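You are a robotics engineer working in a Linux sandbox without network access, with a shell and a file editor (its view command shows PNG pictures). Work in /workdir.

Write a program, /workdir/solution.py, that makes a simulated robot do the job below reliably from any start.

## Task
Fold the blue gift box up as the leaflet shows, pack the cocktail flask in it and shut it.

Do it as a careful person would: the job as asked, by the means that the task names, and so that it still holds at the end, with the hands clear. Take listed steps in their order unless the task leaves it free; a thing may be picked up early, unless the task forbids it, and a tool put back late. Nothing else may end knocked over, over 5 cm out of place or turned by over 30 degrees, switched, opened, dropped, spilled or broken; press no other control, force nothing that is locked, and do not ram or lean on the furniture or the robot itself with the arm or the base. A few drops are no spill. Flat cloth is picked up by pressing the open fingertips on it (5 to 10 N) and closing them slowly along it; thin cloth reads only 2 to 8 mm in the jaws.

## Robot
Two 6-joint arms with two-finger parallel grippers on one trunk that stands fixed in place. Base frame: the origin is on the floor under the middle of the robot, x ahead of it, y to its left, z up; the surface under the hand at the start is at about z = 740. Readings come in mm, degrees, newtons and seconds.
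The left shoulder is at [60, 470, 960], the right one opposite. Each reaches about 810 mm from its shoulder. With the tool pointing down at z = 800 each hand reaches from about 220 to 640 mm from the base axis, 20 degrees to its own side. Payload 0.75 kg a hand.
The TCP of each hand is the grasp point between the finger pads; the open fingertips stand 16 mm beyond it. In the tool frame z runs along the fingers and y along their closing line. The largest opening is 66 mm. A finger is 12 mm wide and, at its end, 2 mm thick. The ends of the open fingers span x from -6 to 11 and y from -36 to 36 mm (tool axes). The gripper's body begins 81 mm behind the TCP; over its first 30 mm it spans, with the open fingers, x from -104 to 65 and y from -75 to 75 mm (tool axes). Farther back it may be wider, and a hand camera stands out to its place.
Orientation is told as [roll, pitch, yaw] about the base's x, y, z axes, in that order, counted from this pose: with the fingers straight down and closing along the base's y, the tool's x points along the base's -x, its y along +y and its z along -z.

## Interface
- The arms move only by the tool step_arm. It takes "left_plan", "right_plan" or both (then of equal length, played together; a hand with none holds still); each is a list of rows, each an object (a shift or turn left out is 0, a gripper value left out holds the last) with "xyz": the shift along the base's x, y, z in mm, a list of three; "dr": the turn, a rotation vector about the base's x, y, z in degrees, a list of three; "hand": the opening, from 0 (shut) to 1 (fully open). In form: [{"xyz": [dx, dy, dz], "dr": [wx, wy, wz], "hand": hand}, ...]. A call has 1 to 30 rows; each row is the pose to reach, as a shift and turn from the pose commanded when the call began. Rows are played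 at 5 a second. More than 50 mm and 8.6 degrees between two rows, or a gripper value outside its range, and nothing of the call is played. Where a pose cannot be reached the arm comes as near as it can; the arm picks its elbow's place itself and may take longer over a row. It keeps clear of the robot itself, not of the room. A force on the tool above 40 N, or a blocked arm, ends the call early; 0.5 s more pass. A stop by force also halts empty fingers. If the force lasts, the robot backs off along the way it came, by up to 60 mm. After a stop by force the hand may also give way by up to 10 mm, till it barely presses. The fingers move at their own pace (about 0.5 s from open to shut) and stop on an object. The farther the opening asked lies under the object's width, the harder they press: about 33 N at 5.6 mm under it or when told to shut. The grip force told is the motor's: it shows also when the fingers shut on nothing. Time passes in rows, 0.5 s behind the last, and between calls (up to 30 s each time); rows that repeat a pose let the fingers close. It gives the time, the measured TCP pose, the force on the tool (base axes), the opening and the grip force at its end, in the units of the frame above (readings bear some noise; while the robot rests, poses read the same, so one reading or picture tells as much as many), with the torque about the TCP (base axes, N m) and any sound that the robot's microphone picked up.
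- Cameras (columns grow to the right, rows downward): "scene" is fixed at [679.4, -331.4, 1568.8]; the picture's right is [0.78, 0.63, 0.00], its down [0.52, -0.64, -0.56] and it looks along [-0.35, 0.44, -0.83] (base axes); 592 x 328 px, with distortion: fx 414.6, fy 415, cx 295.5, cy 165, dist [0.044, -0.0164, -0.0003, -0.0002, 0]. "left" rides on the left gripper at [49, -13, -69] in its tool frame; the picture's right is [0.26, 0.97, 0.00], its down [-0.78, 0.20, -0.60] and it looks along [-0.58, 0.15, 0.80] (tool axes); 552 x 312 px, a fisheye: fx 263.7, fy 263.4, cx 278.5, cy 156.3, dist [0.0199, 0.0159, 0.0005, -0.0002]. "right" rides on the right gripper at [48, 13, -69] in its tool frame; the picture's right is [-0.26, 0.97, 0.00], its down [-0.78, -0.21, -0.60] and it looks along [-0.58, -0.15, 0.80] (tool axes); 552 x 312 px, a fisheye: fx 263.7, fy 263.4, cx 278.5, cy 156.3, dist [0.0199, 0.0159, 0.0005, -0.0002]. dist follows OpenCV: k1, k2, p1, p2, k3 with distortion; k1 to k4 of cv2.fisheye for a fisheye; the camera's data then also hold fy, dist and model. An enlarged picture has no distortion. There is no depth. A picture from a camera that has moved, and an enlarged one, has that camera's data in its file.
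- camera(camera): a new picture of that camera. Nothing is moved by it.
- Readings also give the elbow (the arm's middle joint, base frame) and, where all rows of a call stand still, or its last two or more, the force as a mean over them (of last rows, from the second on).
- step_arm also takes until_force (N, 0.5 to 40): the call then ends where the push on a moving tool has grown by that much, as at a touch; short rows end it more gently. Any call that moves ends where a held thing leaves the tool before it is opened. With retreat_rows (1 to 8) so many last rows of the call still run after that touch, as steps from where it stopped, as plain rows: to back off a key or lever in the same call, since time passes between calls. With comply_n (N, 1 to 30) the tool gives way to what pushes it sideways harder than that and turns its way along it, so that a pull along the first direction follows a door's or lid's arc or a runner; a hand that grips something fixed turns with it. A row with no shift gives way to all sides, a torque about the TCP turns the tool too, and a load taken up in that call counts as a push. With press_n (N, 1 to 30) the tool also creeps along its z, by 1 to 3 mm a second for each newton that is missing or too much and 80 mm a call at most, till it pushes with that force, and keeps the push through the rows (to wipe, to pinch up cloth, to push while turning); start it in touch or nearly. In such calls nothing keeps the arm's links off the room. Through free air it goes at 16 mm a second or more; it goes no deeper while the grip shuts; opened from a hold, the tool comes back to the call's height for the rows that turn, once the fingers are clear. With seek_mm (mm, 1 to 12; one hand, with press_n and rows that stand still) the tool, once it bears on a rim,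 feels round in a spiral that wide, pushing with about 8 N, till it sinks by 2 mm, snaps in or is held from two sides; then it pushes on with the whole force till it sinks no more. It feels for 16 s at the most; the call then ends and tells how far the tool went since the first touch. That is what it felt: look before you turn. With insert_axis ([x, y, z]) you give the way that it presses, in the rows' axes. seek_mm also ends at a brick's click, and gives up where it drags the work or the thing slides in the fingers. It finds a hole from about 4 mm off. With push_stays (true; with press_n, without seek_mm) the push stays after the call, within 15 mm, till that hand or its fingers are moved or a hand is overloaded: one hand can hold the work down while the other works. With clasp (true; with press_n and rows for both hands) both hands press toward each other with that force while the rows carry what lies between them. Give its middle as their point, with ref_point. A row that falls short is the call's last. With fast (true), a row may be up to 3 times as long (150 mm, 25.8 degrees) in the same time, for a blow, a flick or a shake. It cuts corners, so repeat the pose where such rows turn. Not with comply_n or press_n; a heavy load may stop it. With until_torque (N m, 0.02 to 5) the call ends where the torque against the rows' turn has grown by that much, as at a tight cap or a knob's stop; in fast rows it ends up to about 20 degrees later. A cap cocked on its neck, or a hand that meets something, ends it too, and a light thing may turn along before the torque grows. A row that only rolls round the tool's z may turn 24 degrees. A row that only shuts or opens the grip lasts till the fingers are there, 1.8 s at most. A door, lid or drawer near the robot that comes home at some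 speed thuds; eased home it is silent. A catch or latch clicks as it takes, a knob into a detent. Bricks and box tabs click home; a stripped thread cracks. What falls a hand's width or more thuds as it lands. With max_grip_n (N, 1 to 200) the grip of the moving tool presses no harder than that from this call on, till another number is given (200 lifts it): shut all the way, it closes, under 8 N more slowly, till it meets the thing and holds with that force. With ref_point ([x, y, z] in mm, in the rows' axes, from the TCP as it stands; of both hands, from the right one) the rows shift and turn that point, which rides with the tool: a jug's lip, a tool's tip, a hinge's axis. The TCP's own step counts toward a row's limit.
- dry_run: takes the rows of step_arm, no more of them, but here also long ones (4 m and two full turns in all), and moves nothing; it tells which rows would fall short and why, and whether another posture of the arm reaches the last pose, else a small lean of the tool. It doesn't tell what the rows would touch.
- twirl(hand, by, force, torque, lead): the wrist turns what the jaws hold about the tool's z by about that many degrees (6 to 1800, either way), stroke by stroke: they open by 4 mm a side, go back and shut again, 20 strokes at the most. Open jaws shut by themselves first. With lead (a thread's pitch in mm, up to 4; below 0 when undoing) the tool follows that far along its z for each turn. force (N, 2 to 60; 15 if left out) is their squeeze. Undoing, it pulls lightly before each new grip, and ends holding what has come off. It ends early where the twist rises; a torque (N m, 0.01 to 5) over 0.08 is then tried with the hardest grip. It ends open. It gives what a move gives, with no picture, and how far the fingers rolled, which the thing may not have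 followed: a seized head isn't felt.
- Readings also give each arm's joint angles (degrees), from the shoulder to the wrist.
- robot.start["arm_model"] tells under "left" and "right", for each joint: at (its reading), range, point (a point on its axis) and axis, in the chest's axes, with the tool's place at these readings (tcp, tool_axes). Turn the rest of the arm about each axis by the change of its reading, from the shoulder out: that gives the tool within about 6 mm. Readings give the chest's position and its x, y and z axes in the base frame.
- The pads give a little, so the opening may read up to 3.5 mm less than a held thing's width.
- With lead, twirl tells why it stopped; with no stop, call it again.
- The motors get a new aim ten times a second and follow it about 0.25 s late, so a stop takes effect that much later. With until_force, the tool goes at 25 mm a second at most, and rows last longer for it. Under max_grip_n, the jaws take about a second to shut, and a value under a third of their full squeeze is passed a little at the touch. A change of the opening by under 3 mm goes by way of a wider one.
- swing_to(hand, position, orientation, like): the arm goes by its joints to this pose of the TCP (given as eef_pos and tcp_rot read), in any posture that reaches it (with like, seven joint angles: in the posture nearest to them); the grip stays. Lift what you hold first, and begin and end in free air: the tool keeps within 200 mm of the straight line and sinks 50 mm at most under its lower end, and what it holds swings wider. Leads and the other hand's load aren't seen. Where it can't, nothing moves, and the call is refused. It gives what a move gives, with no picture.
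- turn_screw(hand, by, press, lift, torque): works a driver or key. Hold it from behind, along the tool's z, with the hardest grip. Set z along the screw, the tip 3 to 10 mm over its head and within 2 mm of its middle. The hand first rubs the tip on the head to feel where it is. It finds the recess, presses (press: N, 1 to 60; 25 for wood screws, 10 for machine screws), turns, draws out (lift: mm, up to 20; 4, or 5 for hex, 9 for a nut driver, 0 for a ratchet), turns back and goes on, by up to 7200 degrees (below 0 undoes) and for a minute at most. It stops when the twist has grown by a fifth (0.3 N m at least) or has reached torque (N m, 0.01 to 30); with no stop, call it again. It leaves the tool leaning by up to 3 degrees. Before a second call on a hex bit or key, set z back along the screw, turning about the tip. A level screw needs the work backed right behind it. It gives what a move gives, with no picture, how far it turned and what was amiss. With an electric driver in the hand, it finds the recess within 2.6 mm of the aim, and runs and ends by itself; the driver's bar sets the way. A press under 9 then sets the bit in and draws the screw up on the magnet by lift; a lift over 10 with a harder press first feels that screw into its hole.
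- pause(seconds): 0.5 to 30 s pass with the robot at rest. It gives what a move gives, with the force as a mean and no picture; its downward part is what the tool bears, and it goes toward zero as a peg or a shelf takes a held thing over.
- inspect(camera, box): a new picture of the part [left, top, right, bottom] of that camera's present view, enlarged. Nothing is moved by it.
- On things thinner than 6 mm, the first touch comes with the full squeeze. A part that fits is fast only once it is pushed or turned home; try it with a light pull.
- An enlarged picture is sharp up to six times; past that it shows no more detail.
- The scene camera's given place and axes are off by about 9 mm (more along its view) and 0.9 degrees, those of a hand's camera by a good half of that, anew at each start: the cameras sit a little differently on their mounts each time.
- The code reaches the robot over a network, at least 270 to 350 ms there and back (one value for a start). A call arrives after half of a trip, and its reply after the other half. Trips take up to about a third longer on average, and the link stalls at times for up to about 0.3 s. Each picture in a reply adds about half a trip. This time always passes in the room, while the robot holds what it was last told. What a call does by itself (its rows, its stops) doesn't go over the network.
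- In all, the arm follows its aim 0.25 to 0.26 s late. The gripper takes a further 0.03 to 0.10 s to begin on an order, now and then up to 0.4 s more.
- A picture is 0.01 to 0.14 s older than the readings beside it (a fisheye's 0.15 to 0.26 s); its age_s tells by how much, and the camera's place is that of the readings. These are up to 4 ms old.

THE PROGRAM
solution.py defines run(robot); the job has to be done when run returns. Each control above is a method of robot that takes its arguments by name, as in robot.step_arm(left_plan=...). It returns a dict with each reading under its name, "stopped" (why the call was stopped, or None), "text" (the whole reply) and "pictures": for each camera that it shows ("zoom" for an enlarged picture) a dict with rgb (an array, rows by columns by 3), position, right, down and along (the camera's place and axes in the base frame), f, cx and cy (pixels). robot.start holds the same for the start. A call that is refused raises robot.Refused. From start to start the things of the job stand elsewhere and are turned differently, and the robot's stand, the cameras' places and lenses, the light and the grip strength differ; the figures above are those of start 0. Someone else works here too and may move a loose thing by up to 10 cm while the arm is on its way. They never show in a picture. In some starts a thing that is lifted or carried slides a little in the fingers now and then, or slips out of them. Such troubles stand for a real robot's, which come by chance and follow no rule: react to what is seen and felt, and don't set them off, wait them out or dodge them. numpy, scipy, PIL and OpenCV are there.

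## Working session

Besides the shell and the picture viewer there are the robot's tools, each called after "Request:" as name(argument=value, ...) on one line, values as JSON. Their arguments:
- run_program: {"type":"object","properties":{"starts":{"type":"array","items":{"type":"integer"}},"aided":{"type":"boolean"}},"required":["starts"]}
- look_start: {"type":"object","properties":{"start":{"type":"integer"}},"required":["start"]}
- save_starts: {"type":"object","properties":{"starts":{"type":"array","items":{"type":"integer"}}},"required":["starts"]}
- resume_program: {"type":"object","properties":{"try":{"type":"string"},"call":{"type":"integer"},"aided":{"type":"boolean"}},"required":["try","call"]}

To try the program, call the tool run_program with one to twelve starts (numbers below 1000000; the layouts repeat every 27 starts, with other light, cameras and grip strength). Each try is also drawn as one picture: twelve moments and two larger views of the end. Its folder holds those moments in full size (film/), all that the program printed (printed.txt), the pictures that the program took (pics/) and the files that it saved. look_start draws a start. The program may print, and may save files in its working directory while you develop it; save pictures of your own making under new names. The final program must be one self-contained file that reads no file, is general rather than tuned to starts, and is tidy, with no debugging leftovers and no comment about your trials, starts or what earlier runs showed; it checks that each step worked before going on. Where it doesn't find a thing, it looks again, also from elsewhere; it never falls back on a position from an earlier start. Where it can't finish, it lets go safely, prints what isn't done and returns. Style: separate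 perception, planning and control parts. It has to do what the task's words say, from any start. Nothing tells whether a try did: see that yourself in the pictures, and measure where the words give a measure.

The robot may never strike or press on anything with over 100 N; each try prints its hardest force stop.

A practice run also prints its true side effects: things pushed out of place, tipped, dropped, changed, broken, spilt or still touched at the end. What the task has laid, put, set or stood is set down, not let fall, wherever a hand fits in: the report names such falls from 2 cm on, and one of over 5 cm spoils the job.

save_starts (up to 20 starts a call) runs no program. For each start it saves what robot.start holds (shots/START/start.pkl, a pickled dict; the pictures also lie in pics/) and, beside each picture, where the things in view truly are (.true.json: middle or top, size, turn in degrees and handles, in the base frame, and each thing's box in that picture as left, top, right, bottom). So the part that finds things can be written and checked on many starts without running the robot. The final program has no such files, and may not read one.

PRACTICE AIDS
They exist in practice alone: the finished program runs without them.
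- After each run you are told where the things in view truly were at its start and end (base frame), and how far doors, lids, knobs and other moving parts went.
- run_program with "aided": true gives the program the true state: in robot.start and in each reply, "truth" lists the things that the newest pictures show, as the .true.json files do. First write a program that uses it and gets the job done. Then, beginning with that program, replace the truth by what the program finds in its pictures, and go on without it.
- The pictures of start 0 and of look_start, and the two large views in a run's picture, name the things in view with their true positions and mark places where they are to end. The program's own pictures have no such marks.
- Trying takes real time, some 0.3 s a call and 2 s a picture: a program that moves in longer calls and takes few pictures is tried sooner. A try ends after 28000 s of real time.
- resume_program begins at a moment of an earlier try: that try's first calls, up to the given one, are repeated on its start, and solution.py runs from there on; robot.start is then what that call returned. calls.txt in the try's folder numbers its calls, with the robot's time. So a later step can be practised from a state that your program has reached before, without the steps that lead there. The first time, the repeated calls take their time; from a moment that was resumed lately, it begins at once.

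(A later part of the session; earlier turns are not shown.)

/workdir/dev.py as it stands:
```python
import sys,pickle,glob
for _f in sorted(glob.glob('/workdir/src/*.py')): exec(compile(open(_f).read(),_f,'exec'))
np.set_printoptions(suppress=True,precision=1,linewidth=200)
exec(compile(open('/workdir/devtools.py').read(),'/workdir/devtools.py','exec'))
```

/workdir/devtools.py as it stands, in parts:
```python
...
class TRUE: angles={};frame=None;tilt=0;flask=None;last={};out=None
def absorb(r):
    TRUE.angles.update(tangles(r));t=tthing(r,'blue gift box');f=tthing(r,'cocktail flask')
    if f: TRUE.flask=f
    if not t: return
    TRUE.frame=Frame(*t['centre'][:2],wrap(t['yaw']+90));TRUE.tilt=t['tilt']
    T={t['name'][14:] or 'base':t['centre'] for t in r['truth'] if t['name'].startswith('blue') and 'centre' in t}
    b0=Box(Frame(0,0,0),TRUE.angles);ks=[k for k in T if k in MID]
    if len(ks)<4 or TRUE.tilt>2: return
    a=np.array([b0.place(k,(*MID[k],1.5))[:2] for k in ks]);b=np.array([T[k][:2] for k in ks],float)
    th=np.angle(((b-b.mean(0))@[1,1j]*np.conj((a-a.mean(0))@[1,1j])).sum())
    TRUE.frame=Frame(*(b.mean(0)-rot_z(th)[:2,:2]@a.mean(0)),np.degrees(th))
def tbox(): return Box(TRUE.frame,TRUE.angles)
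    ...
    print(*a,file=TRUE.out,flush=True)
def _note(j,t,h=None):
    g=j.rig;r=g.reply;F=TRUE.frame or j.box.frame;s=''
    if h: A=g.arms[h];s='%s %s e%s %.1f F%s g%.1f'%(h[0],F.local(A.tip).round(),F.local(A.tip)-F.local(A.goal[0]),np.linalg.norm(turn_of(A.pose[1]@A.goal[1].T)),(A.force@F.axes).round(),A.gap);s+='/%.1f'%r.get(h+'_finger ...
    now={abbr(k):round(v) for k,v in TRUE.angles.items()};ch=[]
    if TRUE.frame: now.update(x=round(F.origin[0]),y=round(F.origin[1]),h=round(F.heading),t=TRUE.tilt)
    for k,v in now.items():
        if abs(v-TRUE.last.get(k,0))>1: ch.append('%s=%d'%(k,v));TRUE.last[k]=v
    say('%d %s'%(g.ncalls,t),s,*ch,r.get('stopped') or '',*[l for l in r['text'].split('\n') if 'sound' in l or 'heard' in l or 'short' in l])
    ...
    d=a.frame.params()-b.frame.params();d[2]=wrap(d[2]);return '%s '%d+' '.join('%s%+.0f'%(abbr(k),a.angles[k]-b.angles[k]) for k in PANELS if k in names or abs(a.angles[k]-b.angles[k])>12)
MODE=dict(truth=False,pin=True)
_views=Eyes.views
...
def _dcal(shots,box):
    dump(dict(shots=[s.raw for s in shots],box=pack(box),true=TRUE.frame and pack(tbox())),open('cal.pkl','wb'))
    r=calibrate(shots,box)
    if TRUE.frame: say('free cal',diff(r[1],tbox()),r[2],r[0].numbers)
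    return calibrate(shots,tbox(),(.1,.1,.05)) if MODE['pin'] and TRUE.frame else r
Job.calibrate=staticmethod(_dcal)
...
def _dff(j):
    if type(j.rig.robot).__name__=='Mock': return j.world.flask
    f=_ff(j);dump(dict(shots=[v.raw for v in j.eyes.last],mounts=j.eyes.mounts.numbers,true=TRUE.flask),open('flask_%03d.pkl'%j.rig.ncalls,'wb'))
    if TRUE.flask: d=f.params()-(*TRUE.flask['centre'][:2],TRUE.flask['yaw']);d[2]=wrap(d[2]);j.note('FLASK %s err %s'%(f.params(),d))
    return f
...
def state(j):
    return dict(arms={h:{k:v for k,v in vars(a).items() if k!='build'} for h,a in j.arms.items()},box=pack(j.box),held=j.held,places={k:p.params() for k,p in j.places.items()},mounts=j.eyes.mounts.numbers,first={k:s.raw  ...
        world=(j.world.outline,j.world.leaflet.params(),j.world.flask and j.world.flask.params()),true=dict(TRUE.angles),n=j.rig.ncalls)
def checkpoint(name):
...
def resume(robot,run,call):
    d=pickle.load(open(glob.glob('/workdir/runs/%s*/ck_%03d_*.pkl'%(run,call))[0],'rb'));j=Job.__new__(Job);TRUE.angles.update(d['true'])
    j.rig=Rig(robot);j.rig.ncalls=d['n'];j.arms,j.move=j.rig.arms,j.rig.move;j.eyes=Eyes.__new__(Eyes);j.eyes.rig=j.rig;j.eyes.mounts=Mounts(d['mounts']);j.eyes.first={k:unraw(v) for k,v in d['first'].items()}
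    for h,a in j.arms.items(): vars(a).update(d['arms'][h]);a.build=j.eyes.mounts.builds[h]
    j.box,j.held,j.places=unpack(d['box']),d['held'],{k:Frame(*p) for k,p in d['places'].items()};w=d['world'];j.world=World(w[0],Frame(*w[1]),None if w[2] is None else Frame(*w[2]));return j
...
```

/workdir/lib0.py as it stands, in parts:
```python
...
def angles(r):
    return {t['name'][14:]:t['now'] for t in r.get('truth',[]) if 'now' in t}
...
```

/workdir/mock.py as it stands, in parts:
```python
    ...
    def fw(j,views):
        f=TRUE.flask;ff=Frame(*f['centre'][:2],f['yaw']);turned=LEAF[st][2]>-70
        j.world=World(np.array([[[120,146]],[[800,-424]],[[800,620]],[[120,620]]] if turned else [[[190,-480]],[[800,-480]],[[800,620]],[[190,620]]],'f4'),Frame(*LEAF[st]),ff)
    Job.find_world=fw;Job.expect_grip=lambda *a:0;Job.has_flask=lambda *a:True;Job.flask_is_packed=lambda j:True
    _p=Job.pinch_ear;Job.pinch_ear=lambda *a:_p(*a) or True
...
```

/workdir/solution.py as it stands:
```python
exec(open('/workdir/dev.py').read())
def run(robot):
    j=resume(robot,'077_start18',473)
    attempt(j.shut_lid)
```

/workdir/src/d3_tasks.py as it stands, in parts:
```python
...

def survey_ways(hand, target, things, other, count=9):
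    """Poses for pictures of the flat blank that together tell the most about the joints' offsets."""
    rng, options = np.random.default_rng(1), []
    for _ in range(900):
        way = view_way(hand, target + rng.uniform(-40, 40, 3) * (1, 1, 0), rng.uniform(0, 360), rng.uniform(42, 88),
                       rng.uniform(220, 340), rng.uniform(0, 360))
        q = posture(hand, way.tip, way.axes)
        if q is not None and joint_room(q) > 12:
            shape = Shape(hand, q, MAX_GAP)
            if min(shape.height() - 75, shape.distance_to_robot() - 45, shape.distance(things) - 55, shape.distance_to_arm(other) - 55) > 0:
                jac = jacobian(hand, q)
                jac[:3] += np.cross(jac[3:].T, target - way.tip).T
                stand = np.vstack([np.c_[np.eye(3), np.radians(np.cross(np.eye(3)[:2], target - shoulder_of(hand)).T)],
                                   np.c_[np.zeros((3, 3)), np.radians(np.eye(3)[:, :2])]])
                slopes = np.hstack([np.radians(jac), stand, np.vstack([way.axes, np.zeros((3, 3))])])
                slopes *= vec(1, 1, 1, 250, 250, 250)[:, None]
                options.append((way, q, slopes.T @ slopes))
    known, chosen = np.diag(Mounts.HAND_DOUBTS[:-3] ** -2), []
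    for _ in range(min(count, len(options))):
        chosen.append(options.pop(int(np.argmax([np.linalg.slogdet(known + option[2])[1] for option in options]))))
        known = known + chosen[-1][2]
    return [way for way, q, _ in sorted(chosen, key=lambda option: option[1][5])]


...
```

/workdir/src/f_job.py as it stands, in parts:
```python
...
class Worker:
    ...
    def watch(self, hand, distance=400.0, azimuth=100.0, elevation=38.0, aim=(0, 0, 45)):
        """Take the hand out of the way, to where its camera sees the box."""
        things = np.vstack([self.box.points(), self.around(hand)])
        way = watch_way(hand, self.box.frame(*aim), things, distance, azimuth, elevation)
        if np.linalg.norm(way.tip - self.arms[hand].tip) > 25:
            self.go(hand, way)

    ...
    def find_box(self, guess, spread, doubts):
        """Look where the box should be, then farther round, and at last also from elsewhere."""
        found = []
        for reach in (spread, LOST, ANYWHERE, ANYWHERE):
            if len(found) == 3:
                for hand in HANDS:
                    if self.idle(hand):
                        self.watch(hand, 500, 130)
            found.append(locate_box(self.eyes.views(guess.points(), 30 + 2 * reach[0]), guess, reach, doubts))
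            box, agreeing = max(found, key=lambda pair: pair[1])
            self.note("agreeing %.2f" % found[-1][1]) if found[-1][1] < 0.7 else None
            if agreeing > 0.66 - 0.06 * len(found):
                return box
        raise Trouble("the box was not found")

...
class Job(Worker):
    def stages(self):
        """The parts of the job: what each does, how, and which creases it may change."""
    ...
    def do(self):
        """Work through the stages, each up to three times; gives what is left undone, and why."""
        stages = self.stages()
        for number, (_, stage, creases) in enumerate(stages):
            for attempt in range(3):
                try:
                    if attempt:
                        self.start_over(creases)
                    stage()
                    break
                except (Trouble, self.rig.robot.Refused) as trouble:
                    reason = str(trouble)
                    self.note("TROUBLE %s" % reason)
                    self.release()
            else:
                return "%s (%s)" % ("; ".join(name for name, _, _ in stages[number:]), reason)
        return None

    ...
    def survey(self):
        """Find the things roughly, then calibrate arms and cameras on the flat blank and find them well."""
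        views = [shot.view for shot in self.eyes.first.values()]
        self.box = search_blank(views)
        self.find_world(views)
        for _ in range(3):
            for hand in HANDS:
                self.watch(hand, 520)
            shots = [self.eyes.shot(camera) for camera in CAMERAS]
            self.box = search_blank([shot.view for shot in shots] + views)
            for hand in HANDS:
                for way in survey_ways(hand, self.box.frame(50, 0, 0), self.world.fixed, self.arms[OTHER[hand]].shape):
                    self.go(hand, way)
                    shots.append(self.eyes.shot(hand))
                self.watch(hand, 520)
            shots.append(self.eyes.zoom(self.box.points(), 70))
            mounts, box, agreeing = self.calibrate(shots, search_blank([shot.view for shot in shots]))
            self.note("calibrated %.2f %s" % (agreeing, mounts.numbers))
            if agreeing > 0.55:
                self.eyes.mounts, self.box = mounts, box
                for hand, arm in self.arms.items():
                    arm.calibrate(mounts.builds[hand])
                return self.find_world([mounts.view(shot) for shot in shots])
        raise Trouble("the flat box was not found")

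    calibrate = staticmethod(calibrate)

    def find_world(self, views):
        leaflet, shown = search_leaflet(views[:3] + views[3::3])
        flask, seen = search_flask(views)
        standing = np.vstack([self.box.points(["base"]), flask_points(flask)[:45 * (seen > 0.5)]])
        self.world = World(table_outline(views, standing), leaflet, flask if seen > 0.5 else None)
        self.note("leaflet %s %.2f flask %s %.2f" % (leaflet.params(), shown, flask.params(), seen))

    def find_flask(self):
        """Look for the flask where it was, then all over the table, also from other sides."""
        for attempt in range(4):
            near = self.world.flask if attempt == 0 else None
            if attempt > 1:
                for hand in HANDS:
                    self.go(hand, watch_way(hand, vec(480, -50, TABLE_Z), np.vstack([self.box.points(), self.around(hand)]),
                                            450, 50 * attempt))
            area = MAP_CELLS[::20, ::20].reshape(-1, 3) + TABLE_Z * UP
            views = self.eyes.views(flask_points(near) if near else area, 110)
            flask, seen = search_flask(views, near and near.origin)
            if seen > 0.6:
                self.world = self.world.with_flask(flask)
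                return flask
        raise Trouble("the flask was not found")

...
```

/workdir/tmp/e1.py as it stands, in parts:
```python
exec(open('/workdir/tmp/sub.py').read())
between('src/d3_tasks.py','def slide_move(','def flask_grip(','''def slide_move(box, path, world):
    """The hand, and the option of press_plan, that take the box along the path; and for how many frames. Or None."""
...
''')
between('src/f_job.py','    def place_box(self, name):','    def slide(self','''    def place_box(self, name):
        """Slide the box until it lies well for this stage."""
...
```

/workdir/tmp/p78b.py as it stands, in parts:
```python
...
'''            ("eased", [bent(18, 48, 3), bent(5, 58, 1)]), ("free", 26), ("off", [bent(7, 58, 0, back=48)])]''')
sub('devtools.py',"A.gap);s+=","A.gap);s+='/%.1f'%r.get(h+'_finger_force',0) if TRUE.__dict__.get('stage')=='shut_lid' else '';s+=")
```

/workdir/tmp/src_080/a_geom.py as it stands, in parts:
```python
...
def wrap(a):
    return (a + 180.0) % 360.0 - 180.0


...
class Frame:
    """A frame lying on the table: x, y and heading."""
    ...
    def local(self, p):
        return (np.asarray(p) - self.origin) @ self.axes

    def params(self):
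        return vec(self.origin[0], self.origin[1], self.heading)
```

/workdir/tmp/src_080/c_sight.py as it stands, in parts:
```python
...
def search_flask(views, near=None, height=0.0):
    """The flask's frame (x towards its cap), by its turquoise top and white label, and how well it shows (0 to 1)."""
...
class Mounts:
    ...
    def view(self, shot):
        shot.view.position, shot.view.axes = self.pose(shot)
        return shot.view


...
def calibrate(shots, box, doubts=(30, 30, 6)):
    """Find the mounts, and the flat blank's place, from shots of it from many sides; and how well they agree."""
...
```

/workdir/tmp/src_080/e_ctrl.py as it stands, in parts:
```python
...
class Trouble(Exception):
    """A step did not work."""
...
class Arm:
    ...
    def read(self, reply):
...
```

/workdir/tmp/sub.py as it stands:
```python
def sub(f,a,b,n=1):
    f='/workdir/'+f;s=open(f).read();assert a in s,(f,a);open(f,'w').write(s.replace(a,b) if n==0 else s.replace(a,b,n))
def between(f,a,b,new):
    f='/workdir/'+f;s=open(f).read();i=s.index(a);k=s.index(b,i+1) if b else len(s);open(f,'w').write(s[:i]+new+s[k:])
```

```bash
cd /workdir && cat src/c_sight.py
```

```text
# ----------------------------------------------------------------------------
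# Perception: pictures, and the poses of things in them
# ----------------------------------------------------------------------------
CAMERAS = ("scene", *HANDS)
MAP_CELLS = np.stack(np.meshgrid(np.arange(120, 800, 5.0), np.arange(-480, 620, 5.0), 0.0), -1)[:, :, 0]
CREASE_LIMITS = {"ear": (-70, 110), "wing": (0, 130), "tuck": (0, 110), "lid": (-6, 90), "wall": (0, 90)}
LEAFLET_AREA = ((680, -150, -120), (680, 120, -90), (640, 380, -60), (420, 560, -30))


def smooth_step(values, low, high):
    return np.clip((values - low) / (high - low), 0, 1)


class View:
    """A picture, what its pixels show, and the pose of its camera."""

    def __init__(self, picture):
        self.lens = {key: value for key, value in picture.items() if key != "rgb"}
        u, _, v = np.linalg.svd(np.stack([picture["right"], picture["down"], picture["along"]], 1))
        self.position, self.axes = np.asarray(picture["position"], float), u @ v
        red, green, blue = np.moveaxis(cv2.GaussianBlur(picture["rgb"].astype("f4"), (0, 0), 0.8), 2, 0)
        total = red + green + blue + 25
        cool, tinted = 1.5 * (blue - red) / total, (green - red) / np.maximum(blue - red, 1)
        level = total / np.percentile(total, 92)
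        bright = smooth_step(level, 0.30, 0.42)
        wood = np.median(np.r_[cool[(cool < -0.1) & (bright > 0.5)], -0.2])
        card = smooth_step(cool, 0.10, 0.20) * smooth_step(tinted, 0.12, 0.25) * smooth_step(tinted, 0.85, 0.75)
        turquoise = smooth_step((green - red) / total, 0.10, 0.15) * smooth_step(tinted, 0.8, 0.95) * bright
        table = smooth_step(cool, 0.4 * wood, 0.6 * wood) * smooth_step(level, 0.22, 0.3)
        pale = bright * smooth_step(cool, 0.12, 0.07) * (1 - table)
        self.card, self.turquoise, self.table, self.pale = np.array([card, turquoise, table, pale], "f2")
        self.coarse = cv2.resize((card - table).astype("f4"), None, fx=0.5, fy=0.5, interpolation=cv2.INTER_AREA)
        self.free = np.ones(total.shape, np.uint8)
        self.layers = np.dstack([np.log(total), 2.5 * cool, 1 - np.maximum.reduce([table, pale, turquoise]), self.free]).astype("f4")

    @property
    def evidence(self):
        return self.card - self.table

    def hide(self, bodies):
        """Leave out the pixels that these convex bodies cover."""
        for corners in bodies:
            if np.all((corners - self.position) @ self.axes[:, 2] > 5):
                cv2.fillConvexPoly(self.free, cv2.convexHull(np.clip(self.project(corners), -3000, 3000).astype(np.int32)), 0)
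        self.layers[..., 3] = self.free

    def project(self, points, pose=None):
        position, axes = pose or (self.position, self.axes)
        local = (points - position) @ axes
        x, y, z = local[..., 0], local[..., 1], local[..., 2]
        lens, k = self.lens, self.lens.get("dist")
        if lens.get("model") == "fisheye":
            radius = np.hypot(x, y) + 1e-9
            t = np.minimum(np.arctan2(radius, z), 1.5)
            scale = t * (1 + t ** 2 * (k[0] + t ** 2 * (k[1] + t ** 2 * (k[2] + t ** 2 * k[3])))) / radius
        else:
            scale = 1 / np.maximum(z, 1.0)
            if k is not None:
                r = np.minimum((x * x + y * y) * scale ** 2, 1.5)
                scale = scale * (1 + r * (k[0] + r * (k[1] + r * k[4])))
        return np.stack([lens["cx"] + lens["f"] * scale * x, lens["cy"] + lens.get("fy", lens["f"]) * scale * y], -1)

    def inside(self, pixels, margin=0):
        return np.all((pixels >= margin) & (pixels < np.array(self.card.shape[::-1]) - 1 - margin), axis=-1)

    def sample(self, image, points):
        pixels = self.project(points)
        index = np.clip(pixels + 0.5, 0, np.array(image.shape[::-1]) - 1).astype(int)
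        return image[index[..., 1], index[..., 0]].astype("f4") * self.inside(pixels)

    def overlap(self, box):
        """Square millimetres of card, less those of table, that the box's outline covers."""
        mask = np.zeros(self.coarse.shape, np.uint8)
        for name, panel in PANELS.items():
            ring = np.clip(self.project(box.place(name, panel.ring)), -2000, 2000)
            cv2.fillPoly(mask, [np.round(4 * ring - 2).astype(np.int32)], 1, shift=3)
        pixel = 2 * np.linalg.norm(box.frame.origin - self.position) / self.lens["f"]
        return float(cv2.sumElems(mask * self.coarse)[0]) * pixel ** 2


def search_frames(parts, middle, spread, count=8000):
    """The frame, within `spread` of `middle`, in which points show what they should, and its score.

    Each part is (view, image, points): the image tells how well each pixel suits these points."""
    def score(poses):
        if len(poses) > 1000:
            return np.r_[score(poses[:1000]), score(poses[1000:])]
        c, s = cosd(poses[:, 2:]), sind(poses[:, 2:])
        total = np.zeros(len(poses))
        for view, image, points in parts:
            x, y, z = points.T
            world = np.stack([poses[:, :1] + c * x - s * y, poses[:, 1:2] + s * x + c * y, 0 * c + TABLE_Z + z], -1)
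            total += view.sample(image, world.astype("f4")).mean(1)
        return total

    rng = np.random.default_rng(0)
    poses = middle + spread * rng.uniform(-1, 1, (count, 3))
    for keep, size in ((100, 20), (60, 12), (30, 7), (15, 4), (10, 2), (10, 1)):
        best = poses[np.argsort(-score(poses))[:keep]]
        poses = np.vstack([best, np.repeat(best, 900 // keep, 0) + size * vec(1, 1, 0.6) * rng.normal(size=(900 // keep * keep, 3))])
    scores = score(poses)
    order = np.argsort(-scores)[:20]
    mean = poses[order[0]] + np.median(wrap(poses[order] - poses[order[0]]), 0)
    return Frame(mean[0], mean[1], wrap(mean[2])), float(scores[order[0]])


def search_box(views, box, spread):
    points = box.changed(frame=Frame(0, 0, 0)).points() - TABLE_Z * UP
    parts = [(view, view.evidence, points[::5]) for view in views]
    return box.changed(frame=search_frames(parts, box.frame.params(), vec(*spread))[0])


def search_blank(views):
    """The flat blank, anywhere, as most of the views show it; their cameras' poses may be well off."""
    points = Box(Frame(0, 0, 0)).points()[::5] - TABLE_Z * UP
    found = [search_frames([(view, view.evidence, points)], vec(350, 100, 0), vec(200, 250, 180), 5000) for view in views]
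    poses, weights = np.array([frame.params() for frame, _ in found]), np.maximum([score for _, score in found], 0.01) ** 3
    apart = poses - poses[:, None]
    apart[..., 2] = wrap(apart[..., 2])
    votes = weights * np.all(np.abs(apart) < (110, 110, 16), axis=2)
    best = np.argmax(votes.sum(1) + 0.1 * weights)
    return Box(Frame(*(poses[best] + votes[best] @ apart[best] / votes[best].sum())))


def from_above(views, image, z=0.0):
    """A map of the work area, a cell for each of MAP_CELLS: the most that any view's image shows there."""
    return np.max([view.sample(image(view), MAP_CELLS + (TABLE_Z + z) * UP) for view in views], 0).astype("f4")


def table_outline(views, standing):
    """The convex outline of the table top, as far as the views show it; `standing` are points known to be on it."""
    seen = sum(from_above([view], lambda v: v.table + v.card) > 0.5 for view in views) >= min(2, len(views) // 4 + 1)
    _, labels, stats, _ = cv2.connectedComponentsWithStats(cv2.morphologyEx(seen.astype("u1"), cv2.MORPH_OPEN, np.ones((9, 9))))
    large = 1 + np.flatnonzero(stats[1:, cv2.CC_STAT_AREA] > 0.25 * stats[1:, cv2.CC_STAT_AREA].max(initial=0))
    return cv2.convexHull(np.vstack([MAP_CELLS[np.isin(labels, large)], standing])[:, :2].astype("f4"))


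def search_flask(views, near=None, height=0.0):
    """The flask's frame (x towards its cap), by its turquoise top and white label, and how well it shows (0 to 1)."""
    top = FLASK_SIZE[2] + height
    if near is None:
        turquoise = from_above(views, lambda v: v.turquoise, top)
        spot = cv2.blur(turquoise, (15, 15)) - 2 * cv2.blur(turquoise, (45, 45))
        near = MAP_CELLS[np.unravel_index(spot.argmax(), spot.shape)]
    rim = np.vstack([grid(np.arange(-58, 25, 10), (-22.5, 22.5), top), grid((22, 30, 38), (-10, 0, 10), top)])
    label = grid(np.arange(-50, 12, 12), (-12, 0, 12), top)
    beside = np.vstack([grid(np.arange(-58, 25, 10), (-29.5, 29.5), top), grid((-66.5, 48), (-16, 0, 16), top)])
    parts = []
    for view in views:
        parts += [(view, view.turquoise - 0.3 * view.table, rim),
                  (view, 0.4 * (view.pale + 0.4 * view.turquoise - view.table), label),
                  (view, -0.5 * (view.turquoise + 0.6 * view.pale), beside)]
    frame = search_frames(parts, vec(near[0], near[1], 0), vec(45, 45, 180), 5000)[0]
    return frame, max(view.sample(view.turquoise, frame(rim)).mean() for view in views)


def search_leaflet(views):
    """The frame of the leaflet's stand (y away from its face), and how well it shows (0 to 1)."""
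    def on_face(xs, heights):
        return np.array([(x, np.interp(z, (0, LEAFLET_TOP[1]), (-LEAFLET_FOOT, LEAFLET_TOP[0])), z) for x in xs for z in heights])

    half = LEAFLET_WIDTH / 2
    drawings = np.vstack([on_face((88, 130, 175), (20, 58)), on_face((-155, -125, -20, 15), (50,)), on_face((-150, -110), (196,))])
    paper = np.vstack([on_face(np.linspace(5 - half, half - 5, 12), (4, 84)), on_face((8 - half, -68, 66, half - 8), (40, 130, 240))])
    around = np.vstack([grid(np.linspace(-half, half, 12), (-LEAFLET_FOOT - 8, -LEAFLET_FOOT - 30), 0),
                        on_face((-half - 12, half + 12), (0, 15, 30))])
    parts = []
    for view in views:
        parts += [(view, view.evidence, drawings), (view, view.pale - view.table - view.card, paper),
                  (view, view.table - view.pale, around)]
    frame = max((search_frames(parts, vec(*middle), vec(170, 170, 45), 4000) for middle in LEAFLET_AREA),
                key=lambda found: found[1])[0]
    return frame, max(min(view.sample(view.card, frame(drawings)).mean(), view.sample(view.pale, frame(paper)).mean())
                      for view in views)


def dots(a, b):
    return np.einsum("ni,ni->n", a, b)


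def units(vectors):
    return vectors / (np.linalg.norm(vectors, axis=1, keepdims=True) + 1e-9)


class Edges:
    """Points on the box's visible edges and creases, and the edges that a view shows across each, within a radius."""

    STEP = 0.5

    def __init__(self, view, box, radius):
        self.view, self.panel, self.flat = view, RIM_PANELS, RIM_POINTS
        axes, crease = box.placements_of(RIM_PANELS)[0], RIM_PANELS != RIM_PARTNERS
        rays, out = units(self.points(box) - view.position), np.einsum("nij,nj->ni", axes, RIM_NORMALS)
        tangent = np.cross(axes[:, :, 2], out)
        across = units(np.cross(rays, tangent))
        across *= np.sign(dots(across, out))[:, None]
        own, other = axes[:, :, 2], box.placements_of(RIM_PARTNERS)[0][:, :, 2]
        facing, bend = -dots(rays, own), np.degrees(np.arccos(np.clip(dots(own, other), -1, 1)))
        rounded = facing * dots(rays, other) > 0
        lift = np.where(rounded[:, None], 0.35 * across, np.sign(facing)[:, None] * units(own + other))
        self.flat = RIM_POINTS + CARD / 2 * np.einsum("nij,ni->nj", axes, lift)
        points = self.points(box)
        far, pixels = np.linalg.norm(points - view.position, axis=1), view.project(points)
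        scale, along = far / view.lens["f"], view.project(points + tangent) - pixels
        normal = units(along[:, ::-1] * (1, -1))
        normal *= np.sign(dots(view.project(points + across) - pixels, normal))[:, None]
        first, beside = box.first_hit(view.position, np.vstack([points, points + 3.5 * across])).reshape(2, -1)
        outline = np.isinf(beside)
        weight = (np.where(outline, 1.0, 0.6) * np.where(crease & ~rounded, smooth_step(bend, 20, 50), 1)
                  * np.where(crease, 1, smooth_step(np.abs(facing), 0.03, 0.15)) * view.sample(view.free, points)
                  * smooth_step(np.linalg.norm(along, axis=1) * scale, 0.15, 0.6) * np.minimum(1.2 / scale, 1))
        seen = (weight > 0.05) & (first > 1 - 0.5 / far) & view.inside(pixels, 4)
        self.panel, self.flat, self.pixels, self.normal = self.panel[seen], self.flat[seen], pixels[seen], normal[seen]
        self.scale, self.weight, self.outline = scale[seen], weight[seen], outline[seen]
        self.offsets, self.strengths = self.find_edges(along[seen], (crease & ~rounded)[seen], radius)

    def find_edges(self, along, within, radius, count=5):
        """For each point the clearest edges: millimetres outward, and clearness (0 to 1)."""
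        if not len(along):
            return np.zeros((2, 0, count))
        reach = np.clip(radius / np.median(self.scale), 3, 45)
        steps = np.arange(-reach - 4, reach + 4.1, self.STEP)
        at = self.pixels[:, None] + steps[:, None] * self.normal[:, None]
        layers = sum(cv2.remap(self.view.layers, (at + side * along[:, None]).astype("f4"), None, cv2.INTER_LINEAR,
                               borderMode=cv2.BORDER_REPLICATE) for side in (-1.7, 0, 1.7)) / 3
        sharp, broad = (layers[:, 8 + k:layers.shape[1] - 8 + k, :2] - layers[:, 8 - k:-8 - k, :2] for k in (3, 7))
        contrast = np.linalg.norm(sharp, axis=2)
        inner, outer = layers[:, 1:-15], layers[:, 15:-1]
        strength = (smooth_step(contrast - 0.33 * np.linalg.norm(broad, axis=2), 0.02, 0.14)
                    * inner[..., 2] * inner[..., 3] * outer[..., 3] * np.where(within[:, None], outer[..., 2], 1))
        warmer = smooth_step(-broad[..., 1], 0, 0.25)
        strength *= np.where(self.outline[:, None], 0.4 + 0.6 * warmer, 1)
        contrast = np.where(self.outline[:, None], np.hypot(0.3 * sharp[..., 0], sharp[..., 1]), contrast)
        before, middle, after = contrast[:, :-2], contrast[:, 1:-1], contrast[:, 2:]
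        strength = strength[:, 1:-1] * (middle > before) * (middle >= after)
        offsets = steps[9:-9] + self.STEP * np.clip(0.5 * (after - before) / np.maximum(2 * middle - before - after, 1e-6), -1, 1)
        best = np.argsort(0.2 * np.abs(offsets) / reach * (strength > 0) - strength, axis=1)[:, :count]
        return np.take_along_axis(offsets, best, 1) * self.scale[:, None], np.take_along_axis(strength, best, 1)

    def points(self, box):
        axes, origins = box.placements_of(self.panel)
        return np.einsum("nij,nj->ni", axes, self.flat) + origins

    def shifts(self, box, pose=None):
        """By how many millimetres the points move outward for another box, or another pose of the camera."""
        return dots(self.view.project(self.points(box), pose) - self.pixels, self.normal) * self.scale


class Match:
    """The edges of several views together."""

    TRUST = 0.4

    def __init__(self, views, box, radius):
        self.edges = [Edges(view, box, radius) for view in views]
        self.offsets, self.strengths, self.weight, self.outline = (
            np.concatenate([getattr(edges, name) for edges in self.edges]) for name in ("offsets", "strengths", "weight", "outline"))

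    def shifts(self, box, poses):
        return np.concatenate([edges.shifts(box, pose) for edges, pose in zip(self.edges, poses)])

    def fits(self, shifts, width):
        """How well each point, shifted so far, lies on each of its edges."""
        return self.strengths / (1 + ((self.offsets - shifts[..., None]) / width) ** 2) ** 2

    def support(self, width):
        return float(self.weight @ (self.fits(np.zeros(1), width).max(1) - 0.35))

    def agreement(self):
        """The share of the outline that lies on edges."""
        weight = self.weight * self.outline
        return float(weight @ smooth_step(self.fits(np.zeros(1), 5.0).max(1), 0.1, 0.5) / (weight.sum() + 3))

    def search(self, slopes, numbers, doubts, radius):
        """The change of the numbers that lays the points best on edges, by random trials."""
        rng, steps = np.random.default_rng(0), np.arange(-radius, radius + 0.1, 0.5)
        rows, changes = np.arange(len(slopes)), np.zeros((1, len(numbers)))
        size = np.minimum(doubts, 0.5 * radius / (np.abs(slopes).max(0, initial=0) + 1e-6))
        for part in (1.0, 0.7, 0.5, 0.35, 0.25, 0.15):
            table = self.fits(steps[:, None], 2.5 + 0.25 * part * radius).max(2).T * self.weight[:, None]
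            trials = rng.normal(size=(600, len(numbers))) * (rng.random((600, len(numbers))) < 0.6)
            changes = np.vstack([changes, changes[rng.integers(len(changes), size=600)] + part * size * trials])
            index = np.clip(2 * (changes @ slopes.T + radius) + 0.5, 0, len(steps) - 1).astype(int)
            scores = self.TRUST * table[rows, index].sum(1) - 0.5 * (((numbers + changes) / doubts) ** 2).sum(1)
            changes = changes[np.argsort(-scores)[:int(4 + 30 * part)]]
        return changes[0]

    def refine(self, slopes, numbers, doubts, change, widths):
        """The nearest best change of the numbers, by least squares."""
        rows = np.arange(len(slopes))
        for width in widths:
            fits = self.fits(slopes @ change, width)
            best = fits.argmax(1)
            weights = self.weight * fits[rows, best] * 4 * self.TRUST / width ** 2
            normal = slopes.T @ (weights[:, None] * slopes) + np.diag(doubts ** -2.0)
            change = np.linalg.solve(normal, slopes.T @ (weights * self.offsets[rows, best]) - numbers / doubts ** 2)
        return change


def fit_edges(views, model, doubts, radii, search=0):
    """Fit the numbers of model(numbers) -> (box, camera poses) to the edges; they are about 0, give or take `doubts`."""
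    numbers, steps = np.zeros(len(doubts)), np.diag(np.minimum(doubts, 1.0) * 0.05)
    for turn_number, radius in enumerate(radii):
        box, poses = model(numbers)
        for view, pose in zip(views, poses):
            view.position, view.axes = pose
        match = Match(views, box, radius)
        slopes = np.stack([match.shifts(*model(numbers + step)) / step.sum() for step in steps], 1)
        if turn_number < search:
            numbers = numbers + match.refine(slopes, numbers, doubts, match.search(slopes, numbers, doubts, radius), (3.5, 3, 3))
        else:
            numbers = numbers + match.refine(slopes, numbers, doubts, 0 * numbers, 1.2 + radius * vec(0.9, 0.6, 0.45, 0.35, 0.3, 0.3))
    return numbers, match


class Mounts:
    """What the readings leave out: how the arms are built and how the cameras sit."""

    HAND_DOUBTS = np.r_[Build.DOUBTS, 5, 5, 5, 0.4, 0.4, 0.4]
    DOUBTS = np.r_[HAND_DOUBTS, HAND_DOUBTS, 10, 10, 15, 1, 1, 1]

    def __init__(self, numbers=0 * DOUBTS):
        self.numbers = numbers
        parts = dict(zip(HANDS, numbers[:-6].reshape(2, -1)))
        self.builds = {hand: Build(hand, part[:-6]) for hand, part in parts.items()}
        self.cameras = {name: (part[-6:-3], turn(part[-3:])) for name, part in {**parts, "scene": numbers}.items()}

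    def pose(self, shot, q=None):
        """The true pose of the camera that took a shot; or its pose at other joint readings."""
        shift, tilt = self.cameras[shot.camera]
        if shot.camera == "scene":
            return shot.position + shift, tilt @ shot.axes
        tip, axes = self.builds[shot.camera].pose(shot.q if q is None else q)
        return tip + axes @ (shot.position + shift), axes @ tilt @ shot.axes

    def view(self, shot):
        shot.view.position, shot.view.axes = self.pose(shot)
        return shot.view


class Shot:
    """A picture with its camera's given pose: in the base frame for the scene camera, else in the hand's."""

    def __init__(self, camera, picture, arm=None):
        self.camera, self.view = camera, View(picture)
        self.position, self.axes = self.view.position, self.view.axes
        if arm:
            tip, axes = arm.read_pose
            self.q, self.position, self.axes = arm.q.copy(), (self.position - tip) @ axes, axes.T @ self.axes


def calibrate(shots, box, doubts=(30, 30, 6)):
    """Find the mounts, and the flat blank's place, from shots of it from many sides; and how well they agree."""
    def model(numbers):
        mounts = Mounts(numbers[3:])
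        return box.changed(frame=Frame(*(box.frame.params() + numbers[:3]))), [mounts.pose(shot) for shot in shots]

    radii = 50, 45, 40, 35, 30, 22, 16, 12, 8, 6, 4, 3, 2
    numbers = fit_edges([shot.view for shot in shots], model, np.r_[doubts, Mounts.DOUBTS], radii)[0]
    found = model(numbers)[0]
    return Mounts(numbers[3:]), found, np.percentile([Match([shot.view], found, 5).agreement() for shot in shots], 20)


def scan_crease(views, box, name, expected, doubt):
    """The angle, of all that a crease can have, that the views support best."""
    def score(angle):
        state = box.changed({name: angle})
        return (Match(views, state, 8).support(4.5) + sum(view.overlap(state) for view in views) / 300
                - min(((angle - expected) / doubt) ** 2 / 2, 4))

    low, high = next(limits for word, limits in CREASE_LIMITS.items() if word in name)
    return max([box.angles[name], *np.arange(low, high + 1, 6 if name in ("lid", "back wall") else 10)], key=score)


def locate_box(views, guess, spread, loose):
    """The box as the views show it, and how well. It is known to `spread` (mm, mm, degrees), its creases to `loose`."""
    poses, doubts = [(view.position, view.axes) for view in views], np.r_[spread, list(loose.values())]

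    def fitted(box, radii, search):
        def model(numbers):
            return box.changed({name: box.angles[name] + turned for name, turned in zip(loose, numbers[3:])},
                               Frame(*(box.frame.params() + numbers[:3]))), poses

        numbers, match = fit_edges(views, model, doubts, radii, search)
        return model(numbers)[0], match.agreement()

    box = search_box(views, guess, 2 * vec(*spread)) if spread[0] > 12 else guess
    unknown = [name for name, doubt in loose.items() if doubt > 8]
    if unknown:
        box = fitted(box, (22, 12), 2)[0]
        for name in unknown:
            box = box.changed({name: scan_crease(views, box, name, guess.angles[name], loose[name])})
        box = guess.changed({name: box.angles[name] for name in unknown}, box.frame)
    return fitted(box, (20, 13, 8, 4, 3), 3)


class Eyes:
    """Takes the pictures."""

    def __init__(self, rig):
        self.rig, self.mounts = rig, Mounts()
        self.first = {camera: Shot(camera, rig.reply["pictures"][camera], rig.arms.get(camera)) for camera in CAMERAS}

    def shot(self, camera):
        return Shot(camera, self.rig.call("camera", camera=camera)["pictures"][camera], self.rig.arms.get(camera))

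    def zoom(self, points, margin=40.0):
        """An enlarged shot of the scene round these points."""
        view = self.mounts.view(self.first["scene"])
        pixels, size = view.project(points), vec(*view.card.shape[::-1])
        rim = margin * view.lens["f"] / np.linalg.norm(points.mean(0) - view.position)
        low, high = np.clip(pixels.min(0) - rim, 0, size - 40), np.clip(pixels.max(0) + rim, 40, size)
        reply = self.rig.call("inspect", camera="scene", box=[int(v) for v in (*low, *high)])
        return Shot("scene", reply["pictures"]["zoom"])

    def sees(self, hand, points):
        """Whether a good part of the points lies in the view of the hand's camera."""
        shot = self.first[hand]
        pixels = shot.view.project(points, self.mounts.pose(shot, self.rig.arms[hand].q))
        return shot.view.inside(pixels).mean() > 0.15

    def views(self, points, margin=40.0):
        """New views of these points from all cameras that have them in sight."""
        shots = [self.zoom(points, margin)] + [self.shot(hand) for hand in HANDS if self.sees(hand, points)]
        for shot, (hand, arm) in product(shots, self.rig.arms.items()):
            self.mounts.view(shot).hide(arm.shape.hulls(fingers_only=shot.camera == hand))
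        return [shot.view for shot in shots]
```

```bash
cd /workdir && grep -h leaflet runs/077*/log.txt | sed 's/.*leaflet \[[^]]*\] \([0-9.]*\) flask \[[^]]*\] \([0-9.]*\).*/\1\/\2/' | tr '\n' ' '; cat > build.py <<'EOF'
# python3 build.py [OUT]: the self-contained program from src/*.py
import glob,re,sys
HEAD='''"""Folds the gift box as its leaflet shows, packs the flask in it and shuts the lid.

The parts, in order: geometry, models of the things, perception, planning, control, and the job itself.
"""
'''
text='\n\n\n'.join(open(f).read().strip('\n') for f in sorted(glob.glob('/workdir/src/*.py')))+'\n'
text=''.join(l for l in text.splitlines(True) if not l.strip().startswith('self.note('))
text=text.replace('    calibrate = staticmethod(calibrate)\n\n','').replace('self.calibrate(shots','calibrate(shots')
assert 'note' not in text
compile(text,'solution.py','exec')
open(sys.argv[1] if len(sys.argv)>1 else '/workdir/solution.py','w').write(HEAD+text)
print(len(text.splitlines()),'lines; longest',max(map(len,text.splitlines())))
EOF
python3 build.py tmp/built.py; python3 -m pyflakes tmp/built.py 2>&1 | head; sleep 200; cat tmp/mock_all.txt
```

```text
0.83/0.82 0.97/0.98 0.96/0.77 1.00/0.72 0.79/0.65 0.95/1.00 0.98/0.97 0.64/0.84 0.89/0.99 1.00/1.00 0.98/0.65 1.00/0.96 1.00/0.72 1.00/1.00 0.93/0.86 0.99/0.98 0.96/0.86 0.96/0.88 0.99/0.79 0.78/0.62 0.99/0.21 0.99/0.70 0.75/0.52 0.99/1.00 2540 lines; longest 145
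python3.13: No module named pyflakes
shut_lid DONE 25 s real MOCK 0: 363 calls 848 s 
shut_lid DONE 44 s real MOCK 1: 369 calls 875 s 
shut_lid DONE 44 s real MOCK 2: 370 calls 878 s 
shut_lid DONE 49 s real MOCK 3: 351 calls 833 s 
shut_lid DONE 22 s real MOCK 5: 351 calls 833 s 
shut_lid DONE 47 s real MOCK 4: 361 calls 839 s 
shut_lid DONE 22 s real MOCK 6: 362 calls 855 s 
shut_lid DONE 25 s real MOCK 8: 361 calls 854 s 
shut_lid DONE 50 s real MOCK 7: 354 calls 844 s 
shut_lid DONE 22 s real MOCK 9: 350 calls 817 s 
shut_lid DONE 29 s real MOCK 10: 372 calls 872 s 
```

```bash
cd /workdir && cat > tmp/e2.py <<'EOF'
exec(open('/workdir/tmp/sub.py').read())
sub('src/f_job.py','''        self.find_world(views)
        for _ in range(3):
            for hand in HANDS:
                self.watch(hand, 520)
            shots''','''        self.find_world(views)
        for attempt in range(3):
            for hand in HANDS:
                self.watch(hand, 520)
            shots''')
sub('src/f_job.py','self.world.fixed, self.arms[OTHER[hand]].shape):','self.world.fixed, self.arms[OTHER[hand]].shape, attempt + 1):')
sub('src/d3_tasks.py','def survey_ways(hand, target, things, other, count=9):','def survey_ways(hand, target, things, other, seed, count=9):')
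sub('src/d3_tasks.py','np.random.default_rng(1), []','np.random.default_rng(seed), []')
sub('src/f_job.py','''                return self.find_world([mounts.view(shot) for shot in shots])
        raise Trouble("the flat box was not found")''','''                if self.find_world([mounts.view(shot) for shot in shots]) > 0.4 - 0.2 * attempt:
                    return
        raise Trouble("the flat box or its leaflet was not found")''')
sub('src/f_job.py','''    def find_world(self, views):
''','''    def find_world(self, views):
        """Find the table's edge, the leaflet and the flask; gives how well the leaflet shows."""
''')
sub('src/f_job.py','''flask.params(), seen))

    def find_flask''','''flask.params(), seen))
        return shown

    def find_flask''')
sub('src/f_job.py','''        for number, (_, stage, creases) in enumerate(stages):''','''        for number, (name, stage, creases) in enumerate(stages):''')
sub('src/f_job.py','''                    self.note("TROUBLE %s" % reason)
''','''                    self.note("TROUBLE %s" % reason)
                    print("Could not %s at once: %s." % (name, reason))
''')
sub('src/f_job.py','''"; ".join(name for name, _, _ in stages[number:])''','''"; ".join(rest[0] for rest in stages[number:])''')
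sub('src/f_job.py','''            self.note("agreeing %.2f" % found[-1][1]) if found[-1][1] < 0.7 else None
''','''            self.note("agreeing %.2f" % found[-1][1])
''')
sub('src/f_job.py','''            flask, seen = search_flask(views, near and near.origin)
''','''            flask, seen = search_flask(views, near and near.origin)
            self.note("flask seen %.2f" % seen)
''')
sub('mock.py','Frame(*LEAF[st]),ff)\n','Frame(*LEAF[st]),ff);return 1\n')
sub('devtools.py','''def _note(j,t,h=None):
''','''def _note(j,t,h=None):
    if t.startswith('agreeing') and float(t.split()[1])>=.7: return
''')
sub('devtools.py','MODE=dict(truth=False,pin=True)','MODE=dict(truth=False,pin=False)')
EOF
sleep 240; cat tmp/mock_all.txt | tail -16
```

```text
shut_lid DONE 29 s real MOCK 10: 372 calls 872 s 
shut_lid DONE 37 s real MOCK 12: 360 calls 855 s 
shut_lid DONE 61 s real MOCK 11: 371 calls 868 s 
shut_lid DONE 41 s real MOCK 14: 362 calls 855 s 
shut_lid DONE 60 s real MOCK 13: 383 calls 913 s 
shut_lid DONE 18 s real MOCK 15: 350 calls 812 s 
shut_lid DONE 19 s real MOCK 16: 353 calls 841 s 
shut_lid DONE 25 s real MOCK 17: 364 calls 869 s 
shut_lid DONE 21 s real MOCK 18: 360 calls 827 s 
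shut_lid DONE 44 s real MOCK 19: 355 calls 834 s 
shut_lid DONE 60 s real MOCK 20: 375 calls 871 s 
shut_lid DONE 22 s real MOCK 22: 363 calls 854 s 
shut_lid DONE 51 s real MOCK 21: 365 calls 884 s 
shut_lid DONE 24 s real MOCK 23: 363 calls 850 s 
shut_lid DONE 25 s real MOCK 24: 362 calls 847 s 
shut_lid DONE 21 s real MOCK 26: 353 calls 841 s 
```

```bash
cd /workdir && sleep 15; tail -1 tmp/mock_all.txt; python3 tmp/e2.py && python3 mock.py 15 | tail -2; for s in $(seq 0 26); do echo $s $(grep -c TROUBLE /tmp/mock_start$s/log.txt) $(grep -o 'room -[0-9]*' /tmp/mock_start$s/log.txt | sort | uniq -c | tr '\n' ' ') $(grep -c -E 'ODD|MOCK' /tmp/mock_start$s/log.txt); done | awk '$2>0||NF>3||$NF>0'; grep -h 'free cal' runs/077*/log.txt | cut -c1-50; cat > solution.py <<'EOF'
exec(open('/workdir/dev.py').read())
def run(robot):
    attempt(lambda:Job(robot).do())
EOF
cp -r src tmp/src_081
```

```text
shut_lid DONE 42 s real MOCK 25: 380 calls 895 s 
shut_lid DONE 23 s real
MOCK 15: 350 calls 812 s
0 0 1 room -1 1 room -4 0
1 0 1 room -1 2 room -2 1 room -3 0
2 0 1 room -1 1 room -10 1 room -5 0
3 0 1 room -1 1 room -6 1 room -8 0
4 0 1 room -11 1 room -4 0
5 0 1 room -7 0
7 0 1 room -5 1 room -6 1 room -8 0
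9 0 1 room -4 0
10 0 1 room -6 0
11 0 1 room -10 1 room -7 0
12 0 2 room -1 1 room -2 1 room -4 0
13 0 1 room -14 1 room -2 1 room -8 0
14 0 1 room -10 1 room -2 1 room -8 0
17 0 1 room -3 0
19 0 1 room -1 1 room -3 1 room -7 0
20 0 2 room -1 1 room -10 1 room -4 1 room -5 0
21 0 1 room -2 1 room -3 0
22 0 1 room -11 1 room -2 0
23 0 1 room -8 0
24 0 1 room -3 0
25 0 2 room -3 1 room -5 0
26 0 1 room -3 0
free cal [ 1.2 -3.6 -0.2]  0.750939003098798 [ 0.1
free cal [ 2.6 -2.  -0. ]  0.7042157606926993 [ 0.
free cal [ 2.3 -1.8 -0.2]  0.8178503543686082 [ 0.
free cal [2.5 1.1 0.3]  0.7698334983479167 [  0.1 
free cal [2.2 1.7 0.4]  0.751259558752107 [ 0.3  0
free cal [1.6 0.4 0.1]  0.6309415708195837 [-0.5  
free cal [-5.  -0.5  0.2]  0.7640528678975805 [  0
free cal [0.2 3.3 0.3]  0.7572837642318523 [ -0.4 
free cal [ 3.1 -3.2 -0.2]  0.6724635203179018 [ 0.
free cal [-2.5 -1.9  0.3]  0.7857598014355758 [ 1.
free cal [-1.   0.6  0.2]  0.6273661876006938 [ 1.
free cal [ 2.  -1.8 -0.4]  0.7819653148575753 [ 1.
```

```bash
cd /workdir && python3 - <<'EOF'
exec(open('/workdir/tmp/sub.py').read())
sub('devtools.py','''def absorb(r):
''','''def absorb(r):
    old=TRUE.frame;absorb0(r)
    if TRUE.frame is not old: TRUE.frame=gauged(TRUE.frame)
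def gauged(f):
    g=getattr(TRUE,'gauge',None)
    return Frame(*g[1](g[0].local(f.origin))[:2],wrap(f.heading+g[1].heading-g[0].heading)) if g else f
def absorb0(r):
''')
sub('devtools.py','''    return calibrate(shots,tbox(),(.1''','''    if TRUE.frame and not MODE['pin'] and r[2]>.55 and not hasattr(TRUE,'gauge'): TRUE.gauge=TRUE.frame,r[1].frame;TRUE.frame=gauged(TRUE.frame)
    return calibrate(shots,tbox(),(.1''')
sub('devtools.py',"d=f.params()-(*TRUE.flask['centre'][:2],TRUE.flask['yaw'])","d=f.params()-gauged(Frame(*TRUE.flask['centre'][:2],TRUE.flask['yaw'])).params()")
sub('devtools.py',"true=dict(TRUE.angles),n=","gauge=[f.params() for f in getattr(TRUE,'gauge',())],true=dict(TRUE.angles),n=")
sub('devtools.py',";TRUE.angles.update(d['true'])",";TRUE.angles.update(d['true']);TRUE.gauge=[Frame(*p) for p in d.get('gauge',())]")
EOF
python3 - <<'EOF'
exec(open('/workdir/dev.py').read())
TRUE.gauge=Frame(300,100,20),Frame(303,98,20.3);print(gauged(Frame(300,100,20)).params(),gauged(Frame(400,100,0)).params())
absorb(dict(truth=[dict(name='blue gift box',centre=[300,100,741],yaw=-70,tilt=0)]));absorb({});print(TRUE.frame.params())
EOF
for s in 2 4 11 13 14 20 22 23; do echo $s; grep -B3 -A1 -E 'room -([5-9]|1[0-9])' /tmp/mock_start$s/log.txt | grep -E -A1 'room -' | cut -c1-60 | tr '\n' '|'; echo; done
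```

```text
[303.   98.   20.3] [403.   98.5   0.3]
[303.   98.   20.3]
2
89 ('back',) room -10  |91 near l [100. 114.  35.] e[ 0.1 -0.   0. ] 0.0 F[0. 0. 0.]|--|160 ('back', (-20, 48, 180)) room -5  |162 near l [ 92. 118.  17.] e[-0.1  0.  -0.1] 0.0 F[0. 0. 0.|
4
197 (-15, -20, 180) room -11  |199 tipped l [-58.  51.  36.] e[-0.  0.  0.] 0.0 F[0. 0. 0.]|
11
92 ('back',) room -10  |94 near l [ 99. 114.  34.] e[-0.   0.  -0.2] 0.0 F[0. 0. 0.]|--|162 ('back', (-20, 48, 180)) room -7  |164 near l [ 92. 118.  17.] e[-0.1  0.  -0.1] 0.0 F[0. 0. 0.|
13
103 ('back',) room -14  |105 near l [100. 114.  35.] e[ 0.1 -0.   0. ] 0.0 F[0. 0. 0.|--|174 ('back', (-20, 48, 180)) room -8  |176 near l [ 92. 118.  17.] e[-0.1  0.  -0.1] 0.0 F[0. 0. 0.|
14
82 ('back',) room -10  |84 near l [100. 114.  35.] e[ 0. -0.  0.] 0.0 F[0. 0. 0.] g5|--|153 ('back', (-20, 48, 180)) room -8  |155 near l [ 92. 118.  17.] e[-0.1  0.  -0.1] 0.0 F[0. 0. 0.|
20
106 ('front',) room -5  |108 start l [-72. 102.  64.] e[-0.1  0.  -0.1] 0.0 F[0. 0. 0|--|185 ('front', (10, 40, -11)) room -10  |188 near r [ -77. -120.   17.] e[-0.  -0.1 -0.1] 0.0 F[0. 0.|
22
200 (-10, -24, 180) room -11  |202 tipped l [-58.  51.  36.] e[-0.  0.  0.] 0.0 F[0. 0. 0.]|
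23
200 (-10, -24, 180) room -8  |202 tipped l [-58.  51.  36.] e[-0.  0.  0.] 0.0 F[0. 0. 0.]|
```

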